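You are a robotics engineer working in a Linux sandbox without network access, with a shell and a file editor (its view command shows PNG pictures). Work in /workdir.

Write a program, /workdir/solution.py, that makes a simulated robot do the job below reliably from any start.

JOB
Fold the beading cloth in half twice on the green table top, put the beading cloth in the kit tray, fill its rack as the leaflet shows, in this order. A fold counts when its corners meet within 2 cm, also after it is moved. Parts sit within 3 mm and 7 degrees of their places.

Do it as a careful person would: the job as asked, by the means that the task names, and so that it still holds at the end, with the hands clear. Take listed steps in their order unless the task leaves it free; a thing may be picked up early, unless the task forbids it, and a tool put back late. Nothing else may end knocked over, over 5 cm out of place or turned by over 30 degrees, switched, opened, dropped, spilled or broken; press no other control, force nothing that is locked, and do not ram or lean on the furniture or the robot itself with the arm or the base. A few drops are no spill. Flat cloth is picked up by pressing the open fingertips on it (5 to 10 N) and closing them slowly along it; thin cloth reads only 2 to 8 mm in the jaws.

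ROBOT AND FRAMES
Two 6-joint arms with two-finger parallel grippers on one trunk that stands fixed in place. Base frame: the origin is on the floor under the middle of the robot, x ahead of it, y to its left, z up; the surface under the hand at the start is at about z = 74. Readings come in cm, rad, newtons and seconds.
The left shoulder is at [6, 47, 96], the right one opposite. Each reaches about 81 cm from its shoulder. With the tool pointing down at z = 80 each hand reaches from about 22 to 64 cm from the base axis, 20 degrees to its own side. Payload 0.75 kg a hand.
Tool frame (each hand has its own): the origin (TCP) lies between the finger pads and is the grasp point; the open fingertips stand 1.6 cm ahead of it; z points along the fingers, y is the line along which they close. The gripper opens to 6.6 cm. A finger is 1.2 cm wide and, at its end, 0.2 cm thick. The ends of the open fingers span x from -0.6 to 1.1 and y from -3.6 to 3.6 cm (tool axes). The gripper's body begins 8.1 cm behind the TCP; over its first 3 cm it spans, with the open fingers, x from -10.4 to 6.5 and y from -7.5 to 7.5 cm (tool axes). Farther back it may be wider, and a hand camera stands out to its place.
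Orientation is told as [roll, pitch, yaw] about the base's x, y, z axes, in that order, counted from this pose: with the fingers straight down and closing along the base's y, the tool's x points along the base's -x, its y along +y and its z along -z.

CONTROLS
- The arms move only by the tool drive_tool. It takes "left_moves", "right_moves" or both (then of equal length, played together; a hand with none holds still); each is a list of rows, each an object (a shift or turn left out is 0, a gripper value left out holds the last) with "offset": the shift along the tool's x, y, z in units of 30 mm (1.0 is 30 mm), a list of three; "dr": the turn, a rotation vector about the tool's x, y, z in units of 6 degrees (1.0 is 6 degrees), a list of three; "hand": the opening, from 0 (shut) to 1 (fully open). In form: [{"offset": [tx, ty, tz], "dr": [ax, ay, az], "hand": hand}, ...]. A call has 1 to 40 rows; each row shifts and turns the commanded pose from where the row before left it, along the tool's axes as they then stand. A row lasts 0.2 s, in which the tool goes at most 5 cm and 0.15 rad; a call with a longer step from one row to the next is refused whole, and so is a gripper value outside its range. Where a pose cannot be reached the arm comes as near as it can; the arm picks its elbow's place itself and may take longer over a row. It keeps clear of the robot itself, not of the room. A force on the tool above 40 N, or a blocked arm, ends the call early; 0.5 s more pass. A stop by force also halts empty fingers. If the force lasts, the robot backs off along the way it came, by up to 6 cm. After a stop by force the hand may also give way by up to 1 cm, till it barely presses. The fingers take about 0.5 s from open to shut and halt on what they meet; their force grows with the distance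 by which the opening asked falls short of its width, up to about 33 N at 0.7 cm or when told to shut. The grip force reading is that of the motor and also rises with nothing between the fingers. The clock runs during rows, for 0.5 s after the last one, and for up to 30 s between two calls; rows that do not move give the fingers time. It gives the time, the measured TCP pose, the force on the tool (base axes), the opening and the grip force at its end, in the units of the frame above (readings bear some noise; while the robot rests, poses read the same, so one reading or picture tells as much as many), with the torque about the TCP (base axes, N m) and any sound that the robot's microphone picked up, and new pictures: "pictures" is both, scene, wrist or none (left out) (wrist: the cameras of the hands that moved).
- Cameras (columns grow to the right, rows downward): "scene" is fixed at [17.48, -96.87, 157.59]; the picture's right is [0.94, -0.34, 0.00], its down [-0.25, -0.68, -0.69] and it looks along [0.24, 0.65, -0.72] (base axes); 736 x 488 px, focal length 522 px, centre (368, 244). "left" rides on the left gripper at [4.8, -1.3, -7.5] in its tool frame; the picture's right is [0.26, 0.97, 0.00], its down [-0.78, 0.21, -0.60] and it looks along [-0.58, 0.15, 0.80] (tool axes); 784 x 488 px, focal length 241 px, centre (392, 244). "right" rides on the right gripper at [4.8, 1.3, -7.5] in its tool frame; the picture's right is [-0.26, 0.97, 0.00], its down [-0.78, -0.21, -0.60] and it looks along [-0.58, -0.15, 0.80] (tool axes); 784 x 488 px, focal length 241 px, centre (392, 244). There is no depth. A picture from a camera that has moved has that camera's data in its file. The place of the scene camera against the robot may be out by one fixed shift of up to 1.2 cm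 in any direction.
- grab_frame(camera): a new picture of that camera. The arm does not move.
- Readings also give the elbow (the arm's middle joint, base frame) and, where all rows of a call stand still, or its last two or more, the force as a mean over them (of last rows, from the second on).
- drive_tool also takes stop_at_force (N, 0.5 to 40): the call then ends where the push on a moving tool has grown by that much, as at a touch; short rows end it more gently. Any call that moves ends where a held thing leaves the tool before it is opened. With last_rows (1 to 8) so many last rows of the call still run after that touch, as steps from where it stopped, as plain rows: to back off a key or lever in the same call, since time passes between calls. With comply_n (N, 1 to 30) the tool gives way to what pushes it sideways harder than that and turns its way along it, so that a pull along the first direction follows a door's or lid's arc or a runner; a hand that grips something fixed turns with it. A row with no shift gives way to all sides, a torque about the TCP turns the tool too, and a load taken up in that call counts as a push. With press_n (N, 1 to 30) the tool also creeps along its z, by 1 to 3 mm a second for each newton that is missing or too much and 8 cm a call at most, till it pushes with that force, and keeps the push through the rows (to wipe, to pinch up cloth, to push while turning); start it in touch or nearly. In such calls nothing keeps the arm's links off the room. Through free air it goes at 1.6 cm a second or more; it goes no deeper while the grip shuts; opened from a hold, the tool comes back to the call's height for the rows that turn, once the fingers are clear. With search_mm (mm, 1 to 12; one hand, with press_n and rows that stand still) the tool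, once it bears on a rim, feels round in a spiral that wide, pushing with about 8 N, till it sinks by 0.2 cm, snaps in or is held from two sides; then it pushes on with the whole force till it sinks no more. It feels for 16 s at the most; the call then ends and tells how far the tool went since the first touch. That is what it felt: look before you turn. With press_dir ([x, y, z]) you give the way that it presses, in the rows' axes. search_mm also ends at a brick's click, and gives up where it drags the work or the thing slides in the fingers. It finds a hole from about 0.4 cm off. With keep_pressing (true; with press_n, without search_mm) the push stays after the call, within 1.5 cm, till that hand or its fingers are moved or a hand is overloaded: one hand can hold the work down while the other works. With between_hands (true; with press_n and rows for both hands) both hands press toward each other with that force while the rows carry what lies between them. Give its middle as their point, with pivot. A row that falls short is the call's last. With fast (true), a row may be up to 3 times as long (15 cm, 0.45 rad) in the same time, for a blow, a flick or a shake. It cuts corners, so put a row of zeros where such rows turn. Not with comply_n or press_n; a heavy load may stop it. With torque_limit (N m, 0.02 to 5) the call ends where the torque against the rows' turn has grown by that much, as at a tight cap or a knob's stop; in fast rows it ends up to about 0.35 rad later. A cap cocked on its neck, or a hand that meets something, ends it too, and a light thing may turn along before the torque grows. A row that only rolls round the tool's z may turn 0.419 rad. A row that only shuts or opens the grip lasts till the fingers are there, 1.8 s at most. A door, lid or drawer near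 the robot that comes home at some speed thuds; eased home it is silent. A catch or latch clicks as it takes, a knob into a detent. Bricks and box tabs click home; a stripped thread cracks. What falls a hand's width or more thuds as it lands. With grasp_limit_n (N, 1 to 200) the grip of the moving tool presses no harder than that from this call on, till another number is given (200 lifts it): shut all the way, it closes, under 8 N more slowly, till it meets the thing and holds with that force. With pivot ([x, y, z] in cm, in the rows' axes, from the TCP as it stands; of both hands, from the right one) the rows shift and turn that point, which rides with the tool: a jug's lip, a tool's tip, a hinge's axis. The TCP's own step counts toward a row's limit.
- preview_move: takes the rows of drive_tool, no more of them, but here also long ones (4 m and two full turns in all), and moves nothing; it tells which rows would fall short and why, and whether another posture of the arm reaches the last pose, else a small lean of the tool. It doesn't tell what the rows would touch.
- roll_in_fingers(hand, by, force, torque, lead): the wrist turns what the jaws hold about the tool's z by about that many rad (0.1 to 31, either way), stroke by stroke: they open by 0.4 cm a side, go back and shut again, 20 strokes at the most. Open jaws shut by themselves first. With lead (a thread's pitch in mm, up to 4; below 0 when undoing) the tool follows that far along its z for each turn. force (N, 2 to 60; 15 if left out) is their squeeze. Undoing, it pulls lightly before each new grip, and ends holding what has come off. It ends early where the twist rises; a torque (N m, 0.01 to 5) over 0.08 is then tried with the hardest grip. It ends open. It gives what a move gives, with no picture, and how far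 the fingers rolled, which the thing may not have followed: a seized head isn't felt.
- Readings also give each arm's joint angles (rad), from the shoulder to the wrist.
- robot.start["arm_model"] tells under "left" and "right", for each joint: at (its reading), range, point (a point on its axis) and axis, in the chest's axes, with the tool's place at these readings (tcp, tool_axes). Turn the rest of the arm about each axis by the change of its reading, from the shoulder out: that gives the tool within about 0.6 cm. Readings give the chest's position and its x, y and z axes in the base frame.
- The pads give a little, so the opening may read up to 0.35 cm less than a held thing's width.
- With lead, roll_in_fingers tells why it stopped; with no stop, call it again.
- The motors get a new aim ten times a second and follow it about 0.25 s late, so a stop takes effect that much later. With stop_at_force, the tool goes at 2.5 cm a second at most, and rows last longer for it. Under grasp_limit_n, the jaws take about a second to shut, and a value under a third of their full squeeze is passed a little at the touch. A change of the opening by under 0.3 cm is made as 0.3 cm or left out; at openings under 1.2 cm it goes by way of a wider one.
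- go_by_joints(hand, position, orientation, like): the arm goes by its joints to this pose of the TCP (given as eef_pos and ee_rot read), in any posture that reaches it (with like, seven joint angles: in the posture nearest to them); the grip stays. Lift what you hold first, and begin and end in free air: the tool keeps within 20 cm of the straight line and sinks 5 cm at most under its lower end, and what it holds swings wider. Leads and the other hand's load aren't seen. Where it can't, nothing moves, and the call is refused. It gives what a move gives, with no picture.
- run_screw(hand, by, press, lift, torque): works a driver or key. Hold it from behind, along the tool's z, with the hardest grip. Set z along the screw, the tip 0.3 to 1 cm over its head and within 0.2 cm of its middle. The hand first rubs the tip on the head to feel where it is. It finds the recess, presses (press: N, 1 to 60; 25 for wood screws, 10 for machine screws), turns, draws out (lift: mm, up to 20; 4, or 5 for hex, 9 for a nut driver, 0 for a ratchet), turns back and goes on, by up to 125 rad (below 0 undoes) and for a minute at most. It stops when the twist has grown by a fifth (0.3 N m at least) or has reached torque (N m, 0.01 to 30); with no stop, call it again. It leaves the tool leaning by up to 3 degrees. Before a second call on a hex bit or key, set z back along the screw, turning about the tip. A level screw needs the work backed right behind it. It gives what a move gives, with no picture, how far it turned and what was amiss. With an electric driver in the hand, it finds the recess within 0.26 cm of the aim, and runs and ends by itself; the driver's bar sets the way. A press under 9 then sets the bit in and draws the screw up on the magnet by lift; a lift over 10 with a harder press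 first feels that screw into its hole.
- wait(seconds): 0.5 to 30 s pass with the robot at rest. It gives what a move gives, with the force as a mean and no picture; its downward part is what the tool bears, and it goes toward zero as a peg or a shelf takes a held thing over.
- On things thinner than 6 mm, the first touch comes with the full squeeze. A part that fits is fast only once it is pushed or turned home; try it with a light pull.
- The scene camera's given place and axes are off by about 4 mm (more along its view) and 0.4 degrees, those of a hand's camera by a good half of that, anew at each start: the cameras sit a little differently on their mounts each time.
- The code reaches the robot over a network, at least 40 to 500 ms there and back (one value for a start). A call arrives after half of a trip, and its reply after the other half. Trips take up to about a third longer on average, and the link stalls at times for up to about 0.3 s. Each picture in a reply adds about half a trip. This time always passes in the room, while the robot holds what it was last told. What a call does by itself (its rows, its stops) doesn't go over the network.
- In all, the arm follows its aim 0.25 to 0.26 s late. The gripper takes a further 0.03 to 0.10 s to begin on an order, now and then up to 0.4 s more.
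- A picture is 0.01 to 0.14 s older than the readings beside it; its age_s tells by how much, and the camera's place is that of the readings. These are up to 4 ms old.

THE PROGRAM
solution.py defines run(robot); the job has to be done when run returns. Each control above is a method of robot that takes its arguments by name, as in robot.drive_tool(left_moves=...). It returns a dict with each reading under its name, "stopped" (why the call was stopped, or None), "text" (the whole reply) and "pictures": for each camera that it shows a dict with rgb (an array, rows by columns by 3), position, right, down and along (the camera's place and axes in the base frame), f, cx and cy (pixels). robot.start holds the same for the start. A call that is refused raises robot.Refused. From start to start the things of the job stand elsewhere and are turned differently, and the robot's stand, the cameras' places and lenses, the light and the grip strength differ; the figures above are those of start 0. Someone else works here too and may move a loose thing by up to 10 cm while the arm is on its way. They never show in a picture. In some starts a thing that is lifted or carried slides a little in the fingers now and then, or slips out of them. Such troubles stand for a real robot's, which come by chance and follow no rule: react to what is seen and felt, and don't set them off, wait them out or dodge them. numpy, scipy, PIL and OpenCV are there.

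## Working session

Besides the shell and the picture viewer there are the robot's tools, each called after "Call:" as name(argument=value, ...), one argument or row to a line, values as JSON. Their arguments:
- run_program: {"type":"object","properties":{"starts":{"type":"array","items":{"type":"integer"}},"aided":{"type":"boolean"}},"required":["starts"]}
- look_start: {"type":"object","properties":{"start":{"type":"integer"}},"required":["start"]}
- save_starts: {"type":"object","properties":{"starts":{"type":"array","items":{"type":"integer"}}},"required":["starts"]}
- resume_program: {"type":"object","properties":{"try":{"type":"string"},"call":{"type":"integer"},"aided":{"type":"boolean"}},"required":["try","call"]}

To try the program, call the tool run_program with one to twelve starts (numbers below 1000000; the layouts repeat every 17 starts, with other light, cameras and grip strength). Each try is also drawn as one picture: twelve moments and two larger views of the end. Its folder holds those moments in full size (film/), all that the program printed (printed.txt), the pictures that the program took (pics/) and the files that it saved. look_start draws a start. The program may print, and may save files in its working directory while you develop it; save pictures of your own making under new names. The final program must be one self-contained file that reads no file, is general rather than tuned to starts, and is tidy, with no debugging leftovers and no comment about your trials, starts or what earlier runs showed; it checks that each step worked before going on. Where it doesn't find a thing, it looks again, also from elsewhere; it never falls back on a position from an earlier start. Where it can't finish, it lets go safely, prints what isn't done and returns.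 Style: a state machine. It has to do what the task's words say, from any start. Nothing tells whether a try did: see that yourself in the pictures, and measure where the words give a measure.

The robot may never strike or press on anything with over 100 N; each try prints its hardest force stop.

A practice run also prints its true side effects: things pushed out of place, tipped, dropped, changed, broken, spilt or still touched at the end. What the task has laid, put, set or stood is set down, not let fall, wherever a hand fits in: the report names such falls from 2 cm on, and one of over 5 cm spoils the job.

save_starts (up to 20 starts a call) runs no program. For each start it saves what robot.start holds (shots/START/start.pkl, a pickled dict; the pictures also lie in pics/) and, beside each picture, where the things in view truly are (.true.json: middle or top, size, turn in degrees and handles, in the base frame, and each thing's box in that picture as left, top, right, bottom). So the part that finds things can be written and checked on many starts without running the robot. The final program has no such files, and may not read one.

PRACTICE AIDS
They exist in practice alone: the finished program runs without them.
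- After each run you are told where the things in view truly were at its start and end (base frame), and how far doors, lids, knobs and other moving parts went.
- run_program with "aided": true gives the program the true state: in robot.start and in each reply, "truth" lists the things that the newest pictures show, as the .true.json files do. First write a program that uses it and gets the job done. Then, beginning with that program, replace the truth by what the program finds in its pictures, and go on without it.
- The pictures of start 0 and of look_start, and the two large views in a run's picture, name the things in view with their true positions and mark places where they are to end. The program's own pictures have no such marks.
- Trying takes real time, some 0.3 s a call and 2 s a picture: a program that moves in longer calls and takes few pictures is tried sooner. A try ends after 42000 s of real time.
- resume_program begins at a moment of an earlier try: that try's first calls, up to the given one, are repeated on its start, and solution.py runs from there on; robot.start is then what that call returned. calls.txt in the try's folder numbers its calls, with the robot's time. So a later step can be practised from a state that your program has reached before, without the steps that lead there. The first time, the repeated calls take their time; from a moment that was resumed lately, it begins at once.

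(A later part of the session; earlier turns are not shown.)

```bash
cd /workdir; cat src/e_cloth.py src/g_fold.py; cat dev/load.py
```

```text
# -------------------------------------------------------------------- cloth

class Cloth:
    """The cloth's outline on a level surface, put together from some pictures.

    Its corners run near left, near right, far right, far left.
    """

    CELL = 0.15

    def __init__(self, views, centre, z=TABLE_Z + 0.1, span=42.0):
        grid = level_grid(centre[:2] - span, centre[:2] + span, self.CELL, z)
        orange, weight = np.zeros((2,) + grid.shape[:2], np.float32)
        for view in views:
            value, seen = view.from_above(view.is_cloth(), grid)
            dark, _ = view.from_above(view.rgb.max(axis=2) < 0.22 * view.level, grid)
            sharpness = seen * (dark < 0.1) * ((view.centre[2] - z) / norm(grid - view.centre) ** 2) ** 4
            orange += value * sharpness
            weight += sharpness
        mask = cv2.morphologyEx((orange > 0.5 * weight).astype(np.uint8), cv2.MORPH_CLOSE, np.ones((7, 7), np.uint8))
        mask = cv2.morphologyEx(mask, cv2.MORPH_OPEN, np.ones((3, 3), np.uint8))
        outlines = cv2.findContours(mask, cv2.RETR_EXTERNAL, cv2.CHAIN_APPROX_NONE)[0]
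        outline = max(outlines, key=cv2.contourArea, default=np.zeros((1, 1, 2), np.int32))
        self.area = cv2.contourArea(outline) * self.CELL ** 2
        j, i = outline[:, 0].T
        self.edge = grid[i, j]
        self.clear = cv2.erode((weight > 0).astype(np.uint8), np.ones((7, 7), np.uint8))[i, j] > 0
        self.mask, self.grid = mask, grid  #DBG
        yaw = wrap(-np.radians(cv2.minAreaRect(outline)[2]), np.pi / 2)
        self.ahead, self.left = toward(yaw), toward(yaw + np.pi / 2)
        found = [self.corner(a * self.ahead, b * self.left) for a, b in ((-1, 1), (-1, -1), (1, -1), (1, 1))]
        self.corners, self.sure = (np.array(column) for column in zip(*found))
        self.centre = self.corners.mean(axis=0)
        self.size = np.array([np.ptp(self.edge @ self.ahead), np.ptp(self.edge @ self.left)])

    @property
    def folds(self):
        """How often the cloth is folded, going by its outline; None where that is unclear."""
        for folds, sides in enumerate(((1.0, 1.0), (0.5, 1.0), (0.5, 0.5))):
            due = CLOTH_SIDE * np.array(sides)
            if (abs(np.sort(self.size) - due) < 2.0 + 0.08 * due).all() and self.area > 0.78 * due.prod():
                return folds
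        return None

    @property
    def neat(self):
        """Whether it is a packet from which no layer juts out."""
        return self.folds == 2 and self.area < 1.07 * (CLOTH_SIDE / 2) ** 2

    def tucked(self, side):
        """How much shorter than it should be the open cloth's left or right edge looks."""
        near = SIDES.index(side)
        return CLOTH_SIDE - norm(self.corners[3 - near] - self.corners[near])

    def ear(self, view):
        """Which corner of a packet lies turned back, so that its border lines run crooked: near, far or None."""
        local = level_grid((0.5, 0.5), (14.0, 14.0), 0.1, 0.0)
        grid = self.corners[0] + local[..., :1] * self.ahead - local[..., 1:2] * self.left
        pale, seen = view.from_above(np.log(view.rgb[..., 2] + 10), grid)
        line = (cv2.morphologyEx(pale, cv2.MORPH_TOPHAT, np.ones((9, 9), np.uint8)) > 0.3) & seen
        for corner, band in (("near", line[:70, 48:].T), ("far", line[45:, 3:125])):
            rows = np.flatnonzero(band.any(axis=1))
            if len(rows) > 20:
                inmost = band[rows, ::-1].argmax(axis=1)
                astray = abs(inmost - np.polyval(np.polyfit(rows, inmost, 2), rows)) > 4
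                if astray.sum() > 3 or rows[-1] - len(rows) > 6:
                    return corner
        return None

    def corner(self, a, b):
        """The corner between the edges that face a and b, and whether both are in plain sight there."""
        tip = self.edge[np.argmax(self.edge @ (a + b))]
        u, v = (self.edge - tip) @ a, (self.edge - tip) @ b
        lines = []
        for across, along in ((u, v), (v, u)):
            near = self.clear & (along < -0.5) & (along > -4.0) & (abs(across) < -0.6 * along)
            if near.sum() < 12:
                return tip, False
            lines.append(np.polyfit(along[near], across[near], 1))
        shift = np.linalg.solve([[1.0, -lines[0][0]], [-lines[1][0], 1.0]], [lines[0][1], lines[1][1]])
        return (tip + shift[0] * a + shift[1] * b, True) if norm(shift) < 0.8 else (tip, False)

    def rim(self, through, direction):
        """Where the line through a point leaves the cloth in this direction."""
        off = abs((self.edge - through) @ np.cross(UP, direction))
        return through + direction * ((self.edge[off < off.min() + 1.0] - through) @ direction).max()


class Folder:
    """The moves that fold the cloth and lay it in the tray."""

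    HALF = 16.2
    # The first fold's crease, as (distance from the hems, height[, opening]): laid down, then let go.
    LAY = ((5.5, 9.6), (9.0, 5.8), (12.0, 2.8), (14.5, 1.4))
    LET_GO = ((15.4, 1.4, 1.5), (16.6, 1.8, 3.0), (17.4, 3.0, 4.2), (17.4, 8.0, 4.2))

    def __init__(self, rig):
        self.rig, self.world = rig, rig.world

    def look(self, centre, folds):
        """The cloth and the right hand's view, from where a cloth with so many folds shows best."""
        centre = at_height(centre, TABLE_Z)
        if folds == 2:
            above = reaching("right", centre - AHEAD * 0.5 + UP * 18, attitude(0.26), AHEAD)
            views = self.rig.look({"right": [(*above, JAW)], **self.aside("left")})
            z = float(self.world.floor(centre)) + 0.8
            return Cloth([views["right"]], centre, z, span=26), views["right"]
        back, apart, height, yaw, jaw = ((16.0, 17.0, 25.0, 0.3, 0.0), (3.0, 10.5, 19.0, 0.0, 4.2))[folds]
        spots = {side: centre + [-back, apart * SIGN[side], height - TIP] for side in SIDES}
        views = self.rig.look({side: [(*reaching(side, spot, attitude(yaw * SIGN[side]), AHEAD, 58.5), jaw)]
                               for side, spot in spots.items()})
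        return Cloth(views.values(), centre, TABLE_Z + 0.1 + 0.2 * folds, span=36), views["right"]

    def aside(self, side):
        return {side: [PARKED[side]]} if norm(self.rig.pose(side)[0] - PARKED[side][0]) > 6 else {}

    def closing(self, side, start, shift=np.zeros(3), pace=0.33, creep=0.083, still=6):
        """Rows that shut the jaws slowly; the hand moves along shift as far as each finger does."""
        widths = np.linspace(start, 1.15, int((start - 1.15) / pace) + 1)
        along = self.rig.row_axes(side, shift) / 3
        steps = [(w, (widths[0] - widths[1]) / 2) for w in widths[1:]] + [(0.0, creep)] * still
        return [{"hand": float(w / JAW), "offset": (along * d).tolist(), "dr": [0, 0, 0.1 * (-1) ** i]}
                for i, (w, d) in enumerate(steps)]

    def slide(self, side, shift, pace):
        count = int(norm(shift) / pace) + 1
        return [{"offset": (self.rig.row_axes(side, shift) / count / 3).tolist()}] * count + [{}]

    def let_go(self):
        """Open the right hand's fingers where they are and lift them clear."""
        p, R = self.rig.pose("right")
        self.rig.move({"right": [(p, R, 4.2), (p, R, 4.2), (p + UP * 8, R)]}, step=2.0)

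    def drag(self, side, spot, shift):
        """Draw the cloth along the table under a hand's shut fingertips."""
        rig, outward, out = self.rig, LEFT * SIGN[side], heading(spot - shoulder(side))
        R = attitude(out + SIGN[side] * np.pi / 2, np.radians(16), out)
        p, R = reaching(side, at_height(spot, TABLE_Z), R, toward(out + np.pi / 2), 55.0)
        rig.move({side: [(p + UP * 12 + outward * 4, R, 0.0), (p + UP * 5, R), (p + UP * 2.2, R)],
                  OTHER[side]: [(at_height(spot - outward * 24, 92.0), attitude(0))] * 3}, rest=1)
        rig.press({side: 6}, 4)
        rig.press({side: self.slide(side, shift, 1.0)}, 4)
        p, R = rig.pose(side)
        rig.move({side: [(p + UP * 4, R), (p + UP * 14, attitude(0)), PARKED[side]]}, step=2.8)

    def flatten(self, cloth):
        """Pull a tuck out of the open cloth by a corner of its shorter side: the near one, if the table leaves room."""
        side = max(SIDES, key=cloth.tucked)
        near, inward = SIDES.index(side), -SIGN[side] * cloth.left
        spot, pull = cloth.corners[near] + (cloth.ahead + inward) * 3.5, min(cloth.tucked(side) + 2.0, 7.0)
        room = into_frame(self.world.table, spot)[0] + TABLE_HALF[0] - 1.0
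        if room > 3.5:
            self.drag(side, spot, -cloth.ahead * min(pull, room))
        else:
            self.drag(side, cloth.corners[3 - near] - cloth.ahead * 7.0 + inward * 3.5, cloth.ahead * pull)

    # The first fold: both hands lift the middle line, and the halves hang down alike.

    def aim_at_middle(self, cloth):
        """Poses for pinching both ends of the middle line, each found by the hand's own camera."""
        spots = {side: cloth.rim(cloth.centre, SIGN[side] * cloth.left) - SIGN[side] * cloth.left * 1.8 for side in SIDES}
        yaws, insets = {"left": -np.pi, "right": 0.0}, {"left": 1.3, "right": 1.6}

        def poses(z, most):
            line = unit(spots["left"] - spots["right"])
            return {side: reaching(side, at_height(spots[side], z), attitude(yaws[side] + heading(line)),
                                   np.cross(line, UP), most) for side in SIDES}

        for _ in range(4):
            views = self.rig.look({side: [pose] for side, pose in poses(TABLE_Z + 12, 58.0).items()}, jaw=4.2, rest=1)
            line, middle, steady = unit(spots["left"] - spots["right"]), (spots["left"] + spots["right"]) / 2, True
            for side, view in views.items():
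                seen = Cloth([view], middle, span=30)
                ends = np.argsort(-SIGN[side] * seen.corners @ line)[:2]
                a, b = seen.corners[ends]
                if abs(norm(b - a) - CLOTH_SIDE) > 4:
                    return None
                out = np.cross(UP, unit(b - a))
                out *= np.sign(out @ line) * SIGN[side]
                spot = seen.rim((a + b) / 2 - out * 4, out) - out * insets[side]
                steady &= seen.sure[ends].all() and norm(spot - spots[side]) < 2.5
                spots[side] = spot
                dbg("own", side, a, b, seen.sure[ends], spot)  #DBG
            if steady:
                break
        return poses(TABLE_Z + 0.2, 58.5)

    def gather(self, grips):
        """Press the open fingertips on the cloth and shut them; returns whether both hands have its middle."""
        rig = self.rig
        rig.settle({side: (p + UP * 0.9, R) for side, (p, R) in grips.items()}, within=0.25, tries=3)
        rig.press(dict.fromkeys(SIDES, 5), 6)
        rig.press(dict.fromkeys(SIDES, 6), 8, comply_n=1)
        for _ in range(3):
            rows = {side: self.closing(side, max(rig.opening(side), 1.5), still=4) for side in SIDES}
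            if not rig.press(rows, 6, pictures="wrist"):
                break
        return all(rig.opening(side) >= 0.15 and self.evenly_gathered(side) for side in SIDES)

    def evenly_gathered(self, side):
        """Whether both hems lie as far from the shut fingers as one plain pleat in the middle leaves them."""
        view = self.rig.view(side, learn=False)  # the pressing arm is bent
        p, R = view.tool
        band = level_grid((-2.0, -20.0), (3.0, 20.0), 0.1, TABLE_Z + 0.1)
        fingers = (*(p + R[:, 2] * TIP)[:2], heading(R[:, 1]) - np.pi / 2)
        cloth, seen = view.from_above(view.is_cloth(), from_frame(fingers, band))
        hems = band[0, ((cloth > 0.5) & seen).sum(axis=0) > 3, 1]
        dbg("EVEN", side, len(hems) and "%.1f %.1f" % (np.ptp(hems), hems.min() + hems.max()))  #DBG
        return len(hems) > 0 and np.ptp(hems) > CLOTH_SIDE - 5.0 and abs(hems.min() + hems.max()) < 1.3

    def spread(self):
        """Undo the pleat: open the fingers while they press on the cloth, then lift them."""
        self.rig.press({side: [{"hand": w} for w in np.linspace(0.2, 1.0, 14).tolist()] + [{}] * 2 for side in SIDES}, 6)
        self.rig.move({side: [(p + UP * 8, R)] for side in SIDES for p, R in [self.rig.pose(side)]}, step=2.0)

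    def first_fold(self, cloth):
        """Fold the cloth toward the robot; returns where its middle should be now, or None."""
        rig, world = self.rig, self.world
        grips = self.aim_at_middle(cloth)
        if not grips:
            return None
        if not self.gather(grips):
            self.spread()
            return None
        tips = {side: at_height(rig.tip(side), TABLE_Z) for side in SIDES}
        middle, line = (tips["left"] + tips["right"]) / 2, unit(tips["left"] - tips["right"])
        half = norm(tips["left"] - middle) - 0.2
        square = turn(UP * wrap(np.pi / 2 - heading(line), np.pi))

        beside_tray = world.tray[1] + TRAY_HALF + 17.5
        y = min(-4.5, max(middle[1], beside_tray)) if beside_tray < -4.5 else max(beside_tray, -2.0)
        edge = from_frame(world.table, [-TABLE_HALF[0], into_frame(world.table, [25.0, y, 0.0])[1], 0.0])[0]
        hem = np.array([max(29.0, edge + 4.5), y, TABLE_Z])
        start = max(21.0, edge - 3.5) - hem[0]
        overhang = hem[0] + start < edge - 2.5  # the hems then come onto the table over its edge

        def lifted(side, z):
            return reaching(side, middle + SIGN[side] * half * line + UP * z, grips[side][1], line, 58.0)

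        def crease(side, x, z, *jaw):
            return (*reaching(side, hem + [x, SIGN[side] * half, z], square @ grips[side][1], LEFT), *jaw)

        heights = (20.0, 20.0, 20.0, 17.0, 12.5 if overhang else 15.6)
        rig.move({side: [lifted(side, 12), lifted(side, 20)] + [crease(side, start, z) for z in heights]
                  for side in SIDES}, step=2.8, rest=2)
        rig.catch_up(*SIDES)
        rig.move({side: [crease(side, *step) for step in ((2.0, 12.2 if overhang else 13.0), *self.LAY)]
                  for side in SIDES}, step=1.8, rest=1)
        rig.move({side: [crease(side, *step) for step in self.LET_GO] for side in SIDES}, step=1.2)
        rig.move({side: [(hem + [10, 14 * SIGN[side], 14], attitude(-SIGN[side] * 0.8))] for side in SIDES})
        return hem + AHEAD * self.HALF / 2

    # The second fold: the right hand lays the strip's right end on its left end.

    def nip(self, edge, inward):
        """Take both layers at an edge; returns how far inside it they are held, or None."""
        rig, width = self.rig, 4.8
        R = attitude(heading(inward) - np.pi / 2, np.radians(2.5), heading(inward))
        p = at_height(edge + inward * (width / 2 - 0.7), TABLE_Z + 0.15) - R[:, 2] * TIP
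        rig.move({"right": [(p + UP * 4, R)]}, jaw=width)
        rig.settle({"right": (p + UP * 1.1, R)}, within=0.2, tries=3)
        rig.press({"right": 4}, 12)
        rig.press({"right": 6}, 12, comply_n=1)
        bite = (rig.tip("right") - edge) @ inward + width / 2
        rig.press({"right": self.closing("right", width, inward)}, 12)  # the inner finger stays put
        return bite if rig.opening("right") >= 0.15 else None

    @staticmethod
    def low(spot, z, R, *jaw):
        """A pose of the right hand whose lower fingertip is z above a spot."""
        p, Q = reaching("right", spot + UP * z, R, np.cross(R[:, 1], UP))
        return (p + UP * abs(Q[2, 1]) * sum(jaw) / 2, Q, *jaw)

    def second_fold(self, strip, view):
        """Fold the strip to the left; returns where its middle should be now, or None."""
        rig, along = self.rig, 9.2  # the grip's distance from the hems
        left = unit(strip.corners[0] - strip.corners[1])
        ahead = np.cross(left, UP)
        R = attitude(heading(ahead))

        def strip_in(view, z):
            return Cloth([view], strip.centre, TABLE_Z + z, span=28)

        near = strip_in(view, 0.2)
        edge = near.rim(near.corners[1] + ahead * along + left * 5, -left)
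        rig.move({"left": [PARKED["left"]], "right": [(edge + left * 1.7 + UP * 9, R)]})
        bite = self.nip(edge, left)
        if bite is None:
            self.let_go()
            return None

        # A strip whose left end is out of reach is drawn to the right as it is lifted.
        held = at_height(rig.tip("right"), TABLE_Z)
        draw = max(0.0, held[1] + CLOTH_SIDE - bite - max(self.world.tray[1] + TRAY_HALF + 17.5, 0.0))
        arc = ((1, 4), (4 - draw / 2, 9), (7 - draw, 12), (12 - draw, 13))
        view = rig.look({"right": [self.low(held + left * y, z, R) for y, z in arc]}, step=2.0)["right"]
        far = at_height(strip_in(view, 0.3).corners[3], TABLE_Z)
        corner = far - ahead * self.HALF
        left = unit(left - ahead * np.clip(-(corner - held + ahead * along) @ ahead / 26, -0.2, 0.2))
        ahead = np.cross(left, UP)
        R = attitude(heading(ahead))
        goal = corner + ahead * (along - 0.6) - left * (bite - 0.3)
        view = rig.look({"right": [self.low(goal - left * 8, 9, R)]}, step=2.0, rest=1)["right"]
        corner = np.array([far[0] - self.HALF, strip_in(view, 0.25).rim(far - AHEAD * 12.5 - LEFT * 4, LEFT)[1], TABLE_Z])
        goal = corner + ahead * (along - 0.05) - left * (bite - 0.5)
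        for short, z in ((2.5, 4.0), (0.9, 2.4), (0.0, 1.7)):  # each step makes up for the lag of the one before
            rig.catch_up("right")
            rig.move({"right": [self.low(goal - left * short, z, R)]}, step=1.5, rest=1)
        dbg("LAID", rig.tip("right") - goal, np.degrees(turn_between(self.low(goal, 1.7, R)[1], rig.pose("right")[1])), "bite %.2f" % bite)  #DBG
        release = ((0.6, 1.7, 1.5), (1.8, 1.8, 3.5), (1.8, 1.8, 3.5), (2.5, 8.0, 3.5))
        rig.move({"right": [self.low(goal + left * y, z, R, jaw) for y, z, jaw in release]}, step=1.2)
        return corner + (AHEAD - LEFT) * self.HALF / 2

    def smooth(self, packet, ear):
        """Stroke the near or the far corner out with the shut fingers."""
        R, corner = attitude(heading(packet.ahead)), at_height(packet.corners[0], TABLE_Z)
        middle, outward = corner + packet.ahead * self.HALF / 2, packet.ahead * (1 if ear == "far" else -1)
        way = [self.low(middle + outward * x - packet.left * y, z, R, 0.0) for x, y, z in
               ((-1.6, 8.5, 7.0), (-1.6, 8.5, 1.8), (4.9, 2.0, 1.8), (9.9, -2.0, 2.4), (9.9, -2.0, 8.0))]
        self.rig.move({"right": way[:2]}, step=2.5, rest=1)
        self.rig.catch_up("right")
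        self.rig.move({"right": way[2:]}, step=1.5)

    # Stowing: one finger slides under the crease, so that the layers keep their places.

    def lack_of_room(self, packet):
        """How much too close to the tray the packet lies for the hand to get under it."""
        return self.world.tray[1] + TRAY_HALF + 16 - packet.rim(packet.centre, -packet.left)[1]

    def draw_away(self, packet):
        """Draw the packet away from the tray under the left fingertips; returns its new middle."""
        shift = LEFT * (self.lack_of_room(packet) + 1.2)
        self.drag("left", packet.rim(packet.centre, -packet.left) + packet.left * 10.5, shift)
        return packet.centre + shift

    @staticmethod
    def leaning(spot, z, yaw, lean, *jaw):
        R = attitude(yaw, lean, yaw + np.pi / 2)
        return (spot + UP * z - R[:, 2] * TIP, R, *jaw)

    def stow(self, packet):
        """Carry the packet into the tray; returns where its middle should be now, or None."""
        rig, tray = self.rig, self.world.tray
        lean, width, bite, left = np.radians(40), 4.0, 3.2, packet.left
        crease, yaw = at_height(packet.rim(packet.centre, -left), TABLE_Z), heading(packet.ahead)
        p, R = self.leaning(crease - left, 0.0, yaw, lean)
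        p = p + R[:, 1] * width / 2
        rig.move({"right": [(p + UP * 9, R), (p + UP * 4, R)]}, jaw=width)
        rig.settle({"right": (p + UP * 0.9, R)}, within=0.25, tries=2)
        rig.press({"right": 5}, 4)
        rig.press({"right": self.slide("right", left * (1 + bite - width * np.cos(lean)), 0.4)}, 4)
        rig.press({"right": self.closing("right", width, left * np.cos(lean) - UP * np.sin(lean), 0.31, 0.05)}, 4)
        p, R = rig.pose("right")
        rig.move({"right": [(p + UP, R), (p + UP * 2.2, R)]}, step=1.0, rest=2)
        if rig.opening("right") < 0.15:
            self.let_go()
            return None

        held, across = at_height(rig.tip("right"), TABLE_Z), toward(tray[2] + np.pi / 2)
        goal = from_frame(tray, [WELL[0], -6.2, TABLE_Z])
        gate = from_frame(tray, [WELL[0] + 0.5, 10.8, TABLE_Z])
        swing = np.clip(wrap(heading(gate - held) + np.pi / 2), -0.6, 0.6)
        rig.move({"right": [self.leaning(held, 4, yaw, lean), self.leaning(0.6 * held + 0.4 * gate, 7, 0.6 * swing, lean),
                            self.leaning(gate, 7, 0.4 * swing, lean)]}, step=2.0, rest=1)
        rig.move({"right": [self.leaning(goal + across * y, z, tray[2], lean) for y, z in ((10, 6.5), (4, 5.0))]},
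                 step=2.0, rest=1)
        rig.catch_up("right")
        rig.move({"right": [self.leaning(goal, 2.1, tray[2], 0.4)]}, step=1.5, rest=1)
        release = ((0.1, 2.0, 1.6), (0.4, 2.2, 3.4), (1.4, 4.0, 3.8), (2.5, 9.0, 3.8))
        rig.move({"right": [self.leaning(goal - across * y, z, tray[2], 0.4, jaw) for y, z, jaw in release]}, step=1.2)
        return from_frame(tray, [*WELL, TABLE_Z])
import glob,sys,os
src=''.join(open(f).read() for f in sorted(glob.glob('/workdir/src/*.py')))
exec(compile(src,'all','exec'),globals())
def dbg(*a):
    if VERB: print(*a)
VERB=False
def readpose(r,h): return np.array(r[h+'_eef_pos']),Rotation.from_euler('xyz',r[h+'_ee_rot']).as_matrix()@POINTING_DOWN
def mkview(W,r,h):
    v=View(r['pictures'][h]); v.centre,v.axes=W.mount[h]
    for sg in(1,-1):
        for hull in FINGER_HULLS: cv2.fillConvexPoly(v.blind,cv2.convexHull(np.round(v.pixel(place_finger(hull,r[h+'_opening'],sg))).astype(np.int32)),1)
    v.blind=cv2.dilate(v.blind,np.ones((5,5),np.uint8))
    v.tool=W.true_pose(h,*readpose(r,h)); v.centre,v.axes=W.camera(h,*v.tool)
    return v
def draw(v):
    im=v.rgb.astype(np.uint8).copy(); im[v.blind>0,2]=120
    if hasattr(v,'fit'):
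        for u in v.fit[3]: cv2.circle(im,tuple(np.round(u).astype(int).tolist()),1,(255,0,255),-1)
        for u in v.fit[4]: cv2.circle(im,tuple(np.round(u).astype(int).tolist()),2,(255,0,0),-1)
    return im
def sheet(ims,cols,sc,out='/workdir/v/a.png'):
    ims=[cv2.resize(i,None,fx=sc,fy=sc,interpolation=cv2.INTER_AREA if sc<1 else cv2.INTER_CUBIC) for i in ims]
    ims+=[ims[0]*0]*(-len(ims)%cols)
    cv2.imwrite(out,np.vstack([np.hstack(ims[i:i+cols]) for i in range(0,len(ims),cols)])[...,::-1])
def loadview(f):
    d=pickle.load(open(f,'rb')); v=View(d['pic']); v.centre,v.axes,v.tool=d['centre'],d['axes'],d['tool']
    v.blind=np.unpackbits(d['blind'])[:v.blind.size].reshape(v.blind.shape); v.d=d; v.W=World(); v.W.__dict__.update(d['world']); return v
def toolview(f):
    v=loadview(f); v.centre,v.axes=v.W.mount[v.d['side']]; return v
```

```bash
cd /workdir; cat src/i_job.py; cat src/h_handle.py
```

```text
# ------------------------------------------------------------------ the job

class State(Enum):
    CALIBRATE = auto()
    FIND_TRAY = auto()
    INSPECT_CLOTH = auto()
    FLATTEN = auto()
    FIRST_FOLD = auto()
    SECOND_FOLD = auto()
    SMOOTH = auto()
    MAKE_ROOM = auto()
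    STOW = auto()
    NEXT_PART = auto()
    SEARCH = auto()
    PICK = auto()
    SET_DOWN = auto()
    SEAT = auto()
    CHECK_RACK = auto()
    RECOVER = auto()
    FINISH = auto()


class Job:
    """The state machine: each state is the method of its name and returns the next state."""

    TRIES = {State.INSPECT_CLOTH: 36, State.FLATTEN: 10, State.NEXT_PART: 30, State.PICK: 14, State.RECOVER: 8}

    def __init__(self, robot):
        self.robot, self.rig = robot, Rig(robot)
        self.world, self.folder, self.handler = self.rig.world, Folder(self.rig), Handler(self.rig)
        self.cloth = self.view = None  # the cloth as last seen, and the right hand's view of it
        self.centre, self.folds = None, 0  # where the cloth is expected, and with how many folds
        self.folded = self.stowed = False
        self.part = None  # the name of the part whose turn it is
        self.tries = Counter()

    def run(self):
        state = State.CALIBRATE
        try:
            while state is not State.FINISH:
                dbg("STATE", state.name, self.part or "")  #DBG
                self.tries[state, self.part] += 1
                if self.tries[state, self.part] > self.TRIES.get(state, 6):
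                    raise Trouble(f"the step '{state.name.lower().replace('_', ' ')}' keeps failing")
                try:
                    state = getattr(self, state.name.lower())()
                except (Interrupted, self.robot.Refused) as event:
                    dbg("EVENT", event)  #DBG
                    state = State.RECOVER
        except Trouble as trouble:
            print(f"Stopping: {trouble}.")
        self.finish()

    def calibrate(self):
        rig, world = self.rig, self.world
        rig.drive({side: [{"hand": 1.0}] for side in SIDES}, pictures="both")
        for side in SIDES:
            shot = View(rig.reply["pictures"][side]), rig.opening(side)
            world.mount[side] = mounted_camera(side, fit_mount(side, [shot]))
        if not world.find_table([View(rig.reply["pictures"]["scene"])] + [rig.view(side) for side in SIDES]):
            rig.move({side: [PARKED[side]] for side in SIDES})
            return State.CALIBRATE
        return State.FIND_TRAY

    def find_tray(self):
        rig, world = self.rig, self.world
        views = [rig.view(side) for side in SIDES if side in rig.reply["pictures"] and not world.tray_found]
        x, y = ((28, -27), (22, -38), (34, -16))[(self.tries[State.FIND_TRAY, self.part] - 1) % 3]
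        ways = {side: [self.handler.raised(side, *rig.pose(side))] for side in SIDES}
        ways["left"].append((np.array([33.0, 20.0, 96.0]), attitude(-0.3)))
        ways["right"].append((np.array([x, y, 96.0]), attitude(0)))
        world.tray_found = False
        views += rig.look(ways).values()
        before = world.state, world.spread, world.rest
        for pose in world.search_tray(views):
            world.state, world.spread, world.rest = (item.copy() for item in before)
            world.set_tray(pose)
            if rig.view("right").tray_share > 0.35:
                break
        else:
            world.state, world.spread, world.rest = before
            world.tray_found = False
            return State.FIND_TRAY
        dbg("table", world.table, "tray", world.tray)  #DBG
        if self.centre is None:
            self.cloth = Cloth(views, at_height(world.table, 0.0) - AHEAD * 8)
            self.centre = self.cloth.centre
            if self.cloth.folds == 0 and not self.tries[State.FIRST_FOLD, None]:
                return State.FIRST_FOLD
        return State.NEXT_PART if self.stowed else State.INSPECT_CLOTH

    def inspect_cloth(self):
        """Look at the cloth and choose the step that it needs next."""
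        cloth, self.view = self.folder.look(self.centre, self.folds)
        dbg("CLOTH", cloth.folds, cloth.size, "%.1f %.1f" % tuple(map(cloth.tucked, SIDES)), round(cloth.area), cloth.centre, self.centre, cloth.sure * 1); corners(self.rig, f"look{self.folds}")  #DBG
        if cloth.area < 100:
            self.centre = None
            return State.FIND_TRAY
        expected = cloth.folds == self.folds and norm((cloth.centre - self.centre)[:2]) < 4
        self.cloth, self.centre = cloth, cloth.centre
        if not expected:
            self.folds = cloth.folds if cloth.folds is not None else int(np.argmin(abs(cloth.area - np.array([1000, 520, 260]))))
            return State.INSPECT_CLOTH
        if cloth.folds == 0 and max(map(cloth.tucked, SIDES)) > 2.0:
            return State.FLATTEN
        if cloth.folds < 2:
            return (State.FIRST_FOLD, State.SECOND_FOLD)[cloth.folds]
        if self.world.in_tray(cloth.corners).all():
            self.folded &= cloth.neat
            self.stowed = self.view.tray_share > 0.3 or self.tries[State.FIND_TRAY, None] > 3
            return State.NEXT_PART if self.stowed else State.FIND_TRAY
        self.folded = cloth.neat
        if cloth.ear(self.view) and self.tries[State.SMOOTH, None] < 3:
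            return State.SMOOTH
        return State.MAKE_ROOM if self.folder.lack_of_room(cloth) > 1.5 else State.STOW

    def expect(self, centre, folds):
        """After a move with the cloth: where to look for it and for how many folds."""
        if centre is not None:
            self.centre, self.folds = centre, folds
        return State.INSPECT_CLOTH

    def flatten(self):
        self.folder.flatten(self.cloth)
        return State.INSPECT_CLOTH

    def first_fold(self):
        return self.expect(self.folder.first_fold(self.cloth), 1)

    def second_fold(self):
        return self.expect(self.folder.second_fold(self.cloth, self.view), 2)

    def smooth(self):
        self.folder.smooth(self.cloth, self.cloth.ear(self.view))
        return State.INSPECT_CLOTH

    def make_room(self):
        return self.expect(self.folder.draw_away(self.cloth), 2)

    def stow(self):
        return self.expect(self.folder.stow(self.cloth), 2)

    def holder(self):
        return next((side for side in SIDES if self.rig.held[side]), None)

    def next_part(self):
        """Choose the leaflet's next part and the step that it needs."""
        self.part = next((name for name in SEATS if name not in self.world.filled), None)
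        side = self.holder()
        if side:
            straight = self.rig.held[side].axis[2] < -0.9
            return State.SEAT if side == "right" and straight else State.SET_DOWN
        if self.part is None:
            return State.CHECK_RACK
        return State.PICK if self.part in self.handler.known else State.SEARCH

    def search(self):
        return State.PICK if self.handler.search(self.part) else State.CHECK_RACK

    def pick(self):
        self.handler.pick(self.part)
        return State.NEXT_PART

    def set_down(self):
        self.handler.set_down(self.holder())
        return State.NEXT_PART

    def seat(self):
        handler, name = self.handler, self.rig.held["right"].name
        if not handler.over_rack():
            return State.FIND_TRAY
        if not handler.insert():
            return State.NEXT_PART
        self.world.filled.add(name)
        return State.NEXT_PART if handler.sits(name, handler.release("right")) else State.CHECK_RACK

    def check_rack(self):
        """Count anew what sits in the rack."""
        handler, thought = self.handler, self.world.filled
        view = handler.view_of_rack()
        if view.tray_share < 0.35:
            return State.FIND_TRAY
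        seen = {name for name in SEATS if handler.sits(name, view)}
        self.world.filled = seen | {name for name in thought - seen if handler.sits(name, handler.view_of_seat(name))}
        return State.FINISH if len(self.world.filled) == len(SEATS) else State.NEXT_PART

    def recover(self):
        """After a cut-short move: free the hands from the cloth, lift them and look anew."""
        rig = self.rig
        for side in SIDES:
            if not self.stowed:
                rig.jaws(side, 4.2)
            rig.catch_up(side)
            rig.drive(rig.rows({side: [self.handler.raised(side, *rig.pose(side))]}, step=2.0))
            rig.untangle(side)
        if not self.world.tray_found:
            return State.FIND_TRAY if self.world.table_found else State.CALIBRATE
        return State.NEXT_PART if self.stowed else State.INSPECT_CLOTH

    def finish(self):
        """Set down what is held, clear the hands away and tell what is not done."""
        rig = self.rig
        try:
            if self.holder():
                self.handler.set_down(self.holder())
            rig.move({side: [self.handler.raised(side, *rig.pose(side)), (*PARKED[side], JAW)] for side in SIDES})
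        except (Trouble, Interrupted, self.robot.Refused) as event:
            print(f"The hands could not be cleared away: {event}.")
        undone = ["fold the cloth twice with its corners together"] * (not self.folded) + ["put the cloth in the tray"] * (not self.stowed)
        undone += [f"put the {name} in the rack" for name in SEATS if name not in self.world.filled]
        print("Not done: " + ", ".join(undone) + "." if undone else "The job is done.")
        dbg("UNDONE", undone)  #DBG


def run(robot):
    Job(robot).run()
def corners(rig, tag=""):  #DBG
    for t in [t for t in (rig.truth or []) if t["name"] == "beading cloth"][:1]:  #DBG
        dbg(tag, "TRUE", t["own_corners"], t["top_z"], t["lies_open"])  #DBG
def run(robot):  #DBG
    try:  #DBG
        Job(robot).run()  #DBG
    except Exception:  #DBG
        import traceback; dbg("CRASH", traceback.format_exc()[-700:].replace("\n", " | "))  #DBG


def hand_points(opening):
    """Points all over the outside of a gripper, in the tool frame."""
    hulls = [place_finger(hull, opening, sign) for hull in FINGER_HULLS for sign in (1, -1)] + list(BODY_HULLS)
    points = np.vstack([np.linspace(hull[:, None], hull[None], 7).reshape(-1, 3) for hull in hulls])
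    return np.unique(points.round(1), axis=0)


class Handler:
    """Finds the loose parts, picks them up, stands them on the table and seats them in the rack."""

    CLEAR_Z = 84.0  # carried at this height, a part's foot passes over everything
    HOVER_Z = 84.0  # the TCP's height for a close look
    REACH = 58.0
    LOOKOUTS = (("left", 30, 30, 98), ("left", 42, 32, 98), ("left", 54, 32, 96), ("right", 30, -10, 96),
                ("left", 36, 48, 98), ("right", 44, -16, 96), ("right", 26, -36, 94), ("left", 22, 20, 96),
                ("left", 52, 50, 96), ("right", 44, -46, 96))
    # Parts that look somewhat like their empty places need more edges and colour to count as seated.
    PROOF = {"needle case": (0.4, 0.55), "black bobbin": (0.55, -0.3)}

    def __init__(self, rig):
        self.rig, self.world = rig, rig.world
        self.known = {}  # the loose parts as last seen

    def note(self, view):
        """Remember the loose parts that a picture shows, and return them."""
        taken = self.world.filled | {part.name for part in self.rig.held.values() if part}
        found = find_parts(view, self.world, [name for name in SEATS if name not in taken])
        for name, part in found.items():
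            old = self.known.get(name)
            if not old or part.range < max(old.range, 25) or norm(part.middle - old.middle) > 5:
                self.known[name] = part
        dbg("     found", *[f"{n} {p.middle[:2]} {'' if p.upright else 'LYING'} {p.score:.1f};" for n, p in found.items()])  #DBG
        return found

    def search(self, name):
        """Look around until the part shows; returns whether it did."""
        for side, *spot in self.LOOKOUTS:
            if name in self.note(self.travel(side, np.array(spot, float), attitude(0), JAW)):
                return True
        return False

    def raised(self, side, p, R):
        """This pose, lifted until the hand and what it holds pass over everything."""
        part, body = self.rig.held[side], np.vstack(BODY_HULLS) @ R[2]
        ends = [R[2] @ part.at(z) - part.radius * norm((R @ part.axis)[:2]) for z in (0, part.height)] if part else []
        return at_height(p, max(p[2], self.CLEAR_Z - min(-TIP, *body, *ends))), R

    def hover(self, p, R):
        """The pose from which the fingers go straight ahead to this one."""
        return p + R[:, 2] * min((self.HOVER_Z - p[2]) / min(R[2, 2], -0.5), 0.0), R

    def route(self, side, p, R, *jaw):
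        """The ways that take a hand up, across and down to a pose while the other hand makes way."""
        rig, other = self.rig, OTHER[side]
        up, over = self.raised(side, *rig.pose(side)), self.raised(side, p, R)
        shift, swing = over[0] - up[0], turn_between(up[1], R)
        direct = all(wrist_is_easy(side, up[0] + t * shift, turn(t * swing) @ up[1]) for t in np.linspace(0.1, 0.9, 9))
        ways = {side: [up, up if direct else PARKED[side], (*over, *jaw), over, (p, R)]}
        if norm(rig.pose(other)[0] - PARKED[other][0]) > 6:
            ways[other] = [self.raised(other, *rig.pose(other))] * 2 + [PARKED[other]] * 3
        return ways

    def travel(self, side, p, R, *jaw):
        """Go to a pose and return the view from there."""
        self.rig.move(self.route(side, p, R, *jaw), rest=1, pictures="wrist")
        self.rig.catch_up(side)
        return self.rig.view(side)

    def can_reach(self, side, above, pose):
        """Whether the arm can travel to one pose and go straight on to another."""
        ways = self.route(side, *above)
        return self.rig.can_move({hand: way + [pose if hand == side else way[-1]] for hand, way in ways.items()})

    def suitable(self, side, poses, opening, name):
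        """Those of these poses that suit the arm and leave the hand room, the best first."""
        others = [part for part in self.known.values() if part.name != name] + self.world.on_rack()
        hand, rated = hand_points(opening), []
        for p, R in poses:
            way = ((p, R), self.raised(side, p, R), self.raised(side, *self.hover(p, R)))
            if stretch(side, p, R) > self.REACH:
                continue
            if not all(stretch(side, *pose) < self.REACH + 1.5 and wrist_is_easy(side, *pose) for pose in way):
                continue
            points = p + hand @ R.T
            room = min([1.2] + [-part.depth_of(points).max() for part in others if norm(part.middle - p) < 18])
            if room > 0.1 and (points[:, 2] - self.world.floor(points) > np.where(hand[:, 2] < -6.9, 0.7, -0.15)).all():
                twist = abs(wrap(heading(R[:, 1]) - np.pi / 2 - heading(p - shoulder(side))))
                rated.append((0.15 * twist + 1.5 * np.arccos(min(-R[2, 2], 1.0)) - room, p, R))
        return [(p, R) for _, p, R in sorted(rated, key=lambda item: item[0])]

    @staticmethod
    def width(part):
        return 2 * part.radius + 2.2

    def grip(self, part, R):
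        """Where the TCP goes to take a part: the fingertips stay above the ground, and above the rack later on."""
        sunk = max(RACK_Z - SEATS[part.name][1], 0.0)
        p = part.at(max(part.height - 1.7, 0.85 * sunk + 1.35)) - R @ PAD
        tips = p[2] + FINGER_EDGES[:, 0] @ R[2]
        return p + UP * max(0.0, float(self.world.floor(part.middle)) + 0.3 - tips.min())

    def grips(self, part, side, axes):
        """The best few (hand, pose) for taking a part with one of these tool axes."""
        poses = self.suitable(side, [(self.grip(part, R), R) for R in axes], self.width(part), part.name)
        return [(side, pose) for pose in poses[:10]]

    def righting_grips(self, part):
        """Grips that take a lying part at such a slant that it can be stood up."""
        axes = [attitude(heading(part.axis) + flip, lean, heading(-part.axis))
                for flip in (0, np.pi) for lean in np.radians(np.arange(34, 57, 4))]
        axes = [R for R in axes if ((self.grip(part, R) + np.vstack(BODY_HULLS) @ R.T - part.foot) @ part.axis).min() > 1.2]
        return self.grips(part, "right", axes) + self.grips(part, "left", axes)

    def all_grips(self, part):
        """The grips for a part, the most useful first."""
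        if not part.upright:
            yield from self.righting_grips(part)
        yaws = np.radians(np.arange(0, 360, 15)) if part.upright else heading(part.axis) + np.array([0, np.pi])
        for side, leans in (("right", [0]), ("left", [0, 6, 12, 18, 24, 30, -12, -24]), ("right", [8, 16, 24, 32, -12, -24])):
            yield from self.grips(part, side, [attitude(yaw, lean, yaw) for yaw in yaws for lean in np.radians(leans)])

    def plan(self, part):
        """The hand and the tool axes for taking a part, or None."""
        return next(((side, pose[1]) for side, pose in self.all_grips(part)
                     if self.can_reach(side, self.hover(*pose), pose)), None)

    def straddle(self, side, part, R):
        """Bring the open fingers down around a part; returns it as seen from there, or None where it has gone."""
        rig = self.rig
        for _ in range(3):
            p = self.grip(part, R)
            rig.settle({side: self.hover(p, R)}, within=0.3, tries=2, rise=1.8, pictures="wrist")
            if not is_at(part, rig.view(side)):
                return None
            view = rig.look({side: [(p, R)]}, step=2.0, rest=1)[side]
            seen, share = settled_on_edges(part.matched(view, (AHEAD, LEFT)), view)
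            off = self.grip(seen, R) - rig.pose(side)[0]
            dbg("AT", part.name, side, off @ R, "%.2f" % share, "lean %.0f" % np.degrees(np.arccos(-R[2, 2])))  #DBG
            if share > 0.25 and (abs(at_height(off, 0.0) @ R) < [0.4, 0.6, 1.0]).all():
                return seen
            rig.move({side: [(self.hover(*rig.pose(side))[0] + UP, R)]}, step=2.0)
            if share > 0.25:
                part = seen
        return None

    def pick(self, name):
        """Take a known part; returns the hand that holds it, or None where that has to be tried anew."""
        rig, part = self.rig, self.known[name]
        plan = self.plan(part)
        if not plan:
            del self.known[name]
            return None
        side, R = plan
        seen = self.note(self.travel(side, *self.hover(self.grip(part, R), R), self.width(part))).get(name)
        if not seen:
            del self.known[name]
            return None
        if norm(seen.middle - part.middle) > 2.5 or seen.axis @ part.axis < 0.98 or not self.grips(seen, side, [R]):
            return None
        seen = self.straddle(side, seen, R)
        if not seen:
            return None
        off = self.grip(seen, R) - rig.pose(side)[0]
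        if off[2] < -0.3:
            rig.catch_up(side)
            rig.move({side: [(rig.pose(side)[0] + UP * 0.7 * off[2], R)]}, rest=1)
        held = seen.into(*rig.pose(side))
        rig.jaws(side, 0.0)
        del self.known[name]
        if abs(rig.opening(side) - (2 * part.radius - 0.2)) > 0.5:
            self.release(side, self.width(part))
            return None
        rig.held[side] = Part(name, held.foot * [1, 0, 1], held.axis * [1, 0, 1])  # the pads centre it
        rig.catch_up(side)
        return side

    def release(self, side, width=JAW - 0.3):
        """Open the jaws, lift the hand clear and return its view."""
        rig = self.rig
        rig.held[side] = None
        rig.jaws(side, width)
        p, R = rig.pose(side)
        rig.catch_up(side)
        rig.move({side: [(p + UP * 2, R), (at_height(p, max(p[2] + 4, self.HOVER_Z + 2)), R)]}, step=2.0, rest=1, pictures="wrist")
        return rig.view(side)

    def placing(self, side, spot, yaw, upright=True):
        """The pose, with about this yaw, in which the held part stands, or lies, with its foot at a spot."""
        part, R = self.rig.held[side], self.rig.pose(side)[1]
        R = turn_onto(R @ part.axis, UP if upright else unit(at_height(R @ part.axis, 0.0))) @ R
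        R = turn(UP * (yaw + np.pi / 2 - heading(R[:, 1]))) @ R
        return spot + UP * (0.0 if upright else part.radius) - R @ part.foot, R

    def sink(self, side, depth, force):
        """Press the held part down until it has sunk this deep or sinks no more."""
        goal = self.rig.pose(side)[0][2] - depth
        for _ in range(5):
            before = self.rig.pose(side)[0][2]
            self.rig.press({side: int(np.clip(5 * (before - goal) + 3, 5, 18))}, force)
            if self.rig.pose(side)[0][2] < goal + 0.15 or self.rig.pose(side)[0][2] > before - 0.15:
                break

    def clear_spots(self):
        """Free places on the table for a part from this hand, the best first; both hands' ground comes first."""
        spots = level_grid((24, -30), (56, 40), 2.0, TABLE_Z).reshape(-1, 3)
        free = self.world.on_table(spots, 5.0) & ~self.world.in_tray(spots, 7.0)
        for part in self.known.values():
            free &= norm(spots - at_height(part.middle, TABLE_Z)) > 7.0
        spots = spots[free]
        far = np.max([norm((spots - shoulder(hand))[:, :2]) for hand in SIDES], axis=0)
        return spots[np.argsort(np.maximum(far, 55.0) + 0.05 * abs(spots[:, 0] - 38))]

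    def resting_place(self, side):
        """A spot, a yaw, and whether the held part can stand there or has to be laid down for a better grip."""
        part = self.rig.held[side]
        for upright in (True, False):
            for spot in self.clear_spots()[:150:2]:
                poses = [self.placing(side, spot, yaw, upright) for yaw in np.radians(np.arange(0, 360, 15))]
                poses = [pose for pose in poses if upright or self.righting_grips(part.out_of(*pose))]
                for p, R in self.suitable(side, poses, JAW, part.name)[:2]:
                    if self.can_reach(side, (p + UP * 3.0, R), (p, R)):
                        return spot, heading(R[:, 1]) - np.pi / 2, upright
                if upright and part.axis[2] > -0.4:  # held across the fingers
                    break
        raise Trouble(f"there is no room to set down the {part.name}")

    def set_down(self, side):
        """Set the held part down on the table where the right hand reaches it."""
        rig = self.rig
        spot, *how = self.resting_place(side)
        self.travel(side, *self.placing(side, spot + UP * 3.0, *how))
        rig.move({side: [self.placing(side, spot + UP * 0.8, *how)]}, step=1.5, rest=1)
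        self.sink(side, rig.pose(side)[0][2] - self.placing(side, spot, *how)[0][2] + 0.1, 3)
        part = rig.held[side].out_of(*rig.pose(side))
        dbg("STOOD", part.name, part.foot, np.degrees(part.axis[:2]))  #DBG
        self.known[part.name] = Part(part.name, at_height(part.foot, TABLE_Z)) if part.upright else part
        self.note(self.release(side))

    def over_seat(self, z, aside=0.0):
        """The right hand's pose that holds its part upright over its place, with the camera on the rack's empty side."""
        tray, name = self.world.tray, self.rig.held["right"].name
        return self.placing("right", from_frame(tray, [RACK_X + aside, SEATS[name][0], z]), tray[2] + np.pi / 2)

    def miss(self):
        """How far the foot of the right hand's part is from its place."""
        part = self.rig.held["right"].out_of(*self.rig.pose("right"))
        return part.foot - self.world.seat(part.name).foot

    def line_up(self, z):
        """Bring the part's foot exactly over its place; returns False where it has slid in the fingers."""
        for _ in range(4):
            self.rig.settle({"right": self.over_seat(z)}, tries=1, rise=1.7, pictures="wrist")
            if self.rig.view("right", refit=False).slid:
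                return False
            dbg("OVER", self.miss(), np.degrees(self.rig.held["right"].out_of(*self.rig.pose("right")).axis[:2]))  #DBG
            if norm(self.miss()[:2]) < 0.09:
                break
        return True

    def over_rack(self):
        """Carry the right hand's part to its place; returns whether the tray is where it was."""
        self.world.doubt_tray(0.15)
        return self.travel("right", *self.over_seat(PIN_Z + 1.7, aside=2.2)).tray_share > 0.35

    def insert(self):
        """One try at pressing the right hand's part home; returns whether it is there."""
        rig = self.rig
        _, floor, entry = SEATS[rig.held["right"].name]
        if not self.line_up(entry + 0.8):
            return False
        self.sink("right", self.miss()[2], 4)
        dbg("PRESSED", rig.held["right"].name, self.miss(), "tips %.2f" % (rig.tip("right")[2] - RACK_Z))  #DBG
        if self.miss()[2] > entry - floor - 0.5:
            rig.press({"right": 3}, 5, search_mm=3)
            dbg("SEARCHED", self.miss(), rig.reply["text"][-200:].replace("\n", " "))  #DBG
        if 0.5 < self.miss()[2] < entry - floor - 0.3:
            self.sink("right", self.miss()[2], 8)
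            dbg("FORCED", self.miss())  #DBG
        self.world.doubt_tray(0.3)
        if self.miss()[2] < 0.5:
            rig.press({"right": 4}, 1)  # ease off, or the opening fingertips would drag the tray along
            return True
        p, R = rig.pose("right")
        rig.move({"right": [(p + UP * (entry + 2.5 - floor - self.miss()[2]), R)]}, step=1.5)
        return False

    def sits(self, name, view):
        """Whether a picture shows a part in its place."""
        seat = self.world.seat(name)
        least_share, least_votes = self.PROOF.get(name, (0.25, -0.3))
        for guess in (seat, seat.matched(view, (AHEAD, LEFT))):
            part, share = guess.fitted(view, (0.2, 0.2, 0.2, 0.03, 0.03, 0.002))
            votes, in_sight = part.match(view)
            dbg("SITS", name, part.foot - seat.foot, np.degrees(part.axis[:2]), "%.2f %.1f/%.1f" % (share, votes, in_sight))  #DBG
            if share > least_share and votes > least_votes * in_sight and norm(part.middle - seat.middle) < 0.8:
                return True
        return False

    def view_of_rack(self):
        """The right hand's view of the whole rack."""
        tray = self.world.tray
        self.world.doubt_tray(0.3)
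        return self.travel("right", from_frame(tray, [RACK_X + 0.5, 0.0, 90.0]), attitude(tray[2]), JAW)

    def view_of_seat(self, name):
        """The right hand's close view of one place in the rack."""
        return self.travel("right", at_height(self.world.seat(name).foot, 87.0), attitude(self.world.tray[2] + np.pi / 2), JAW)
```

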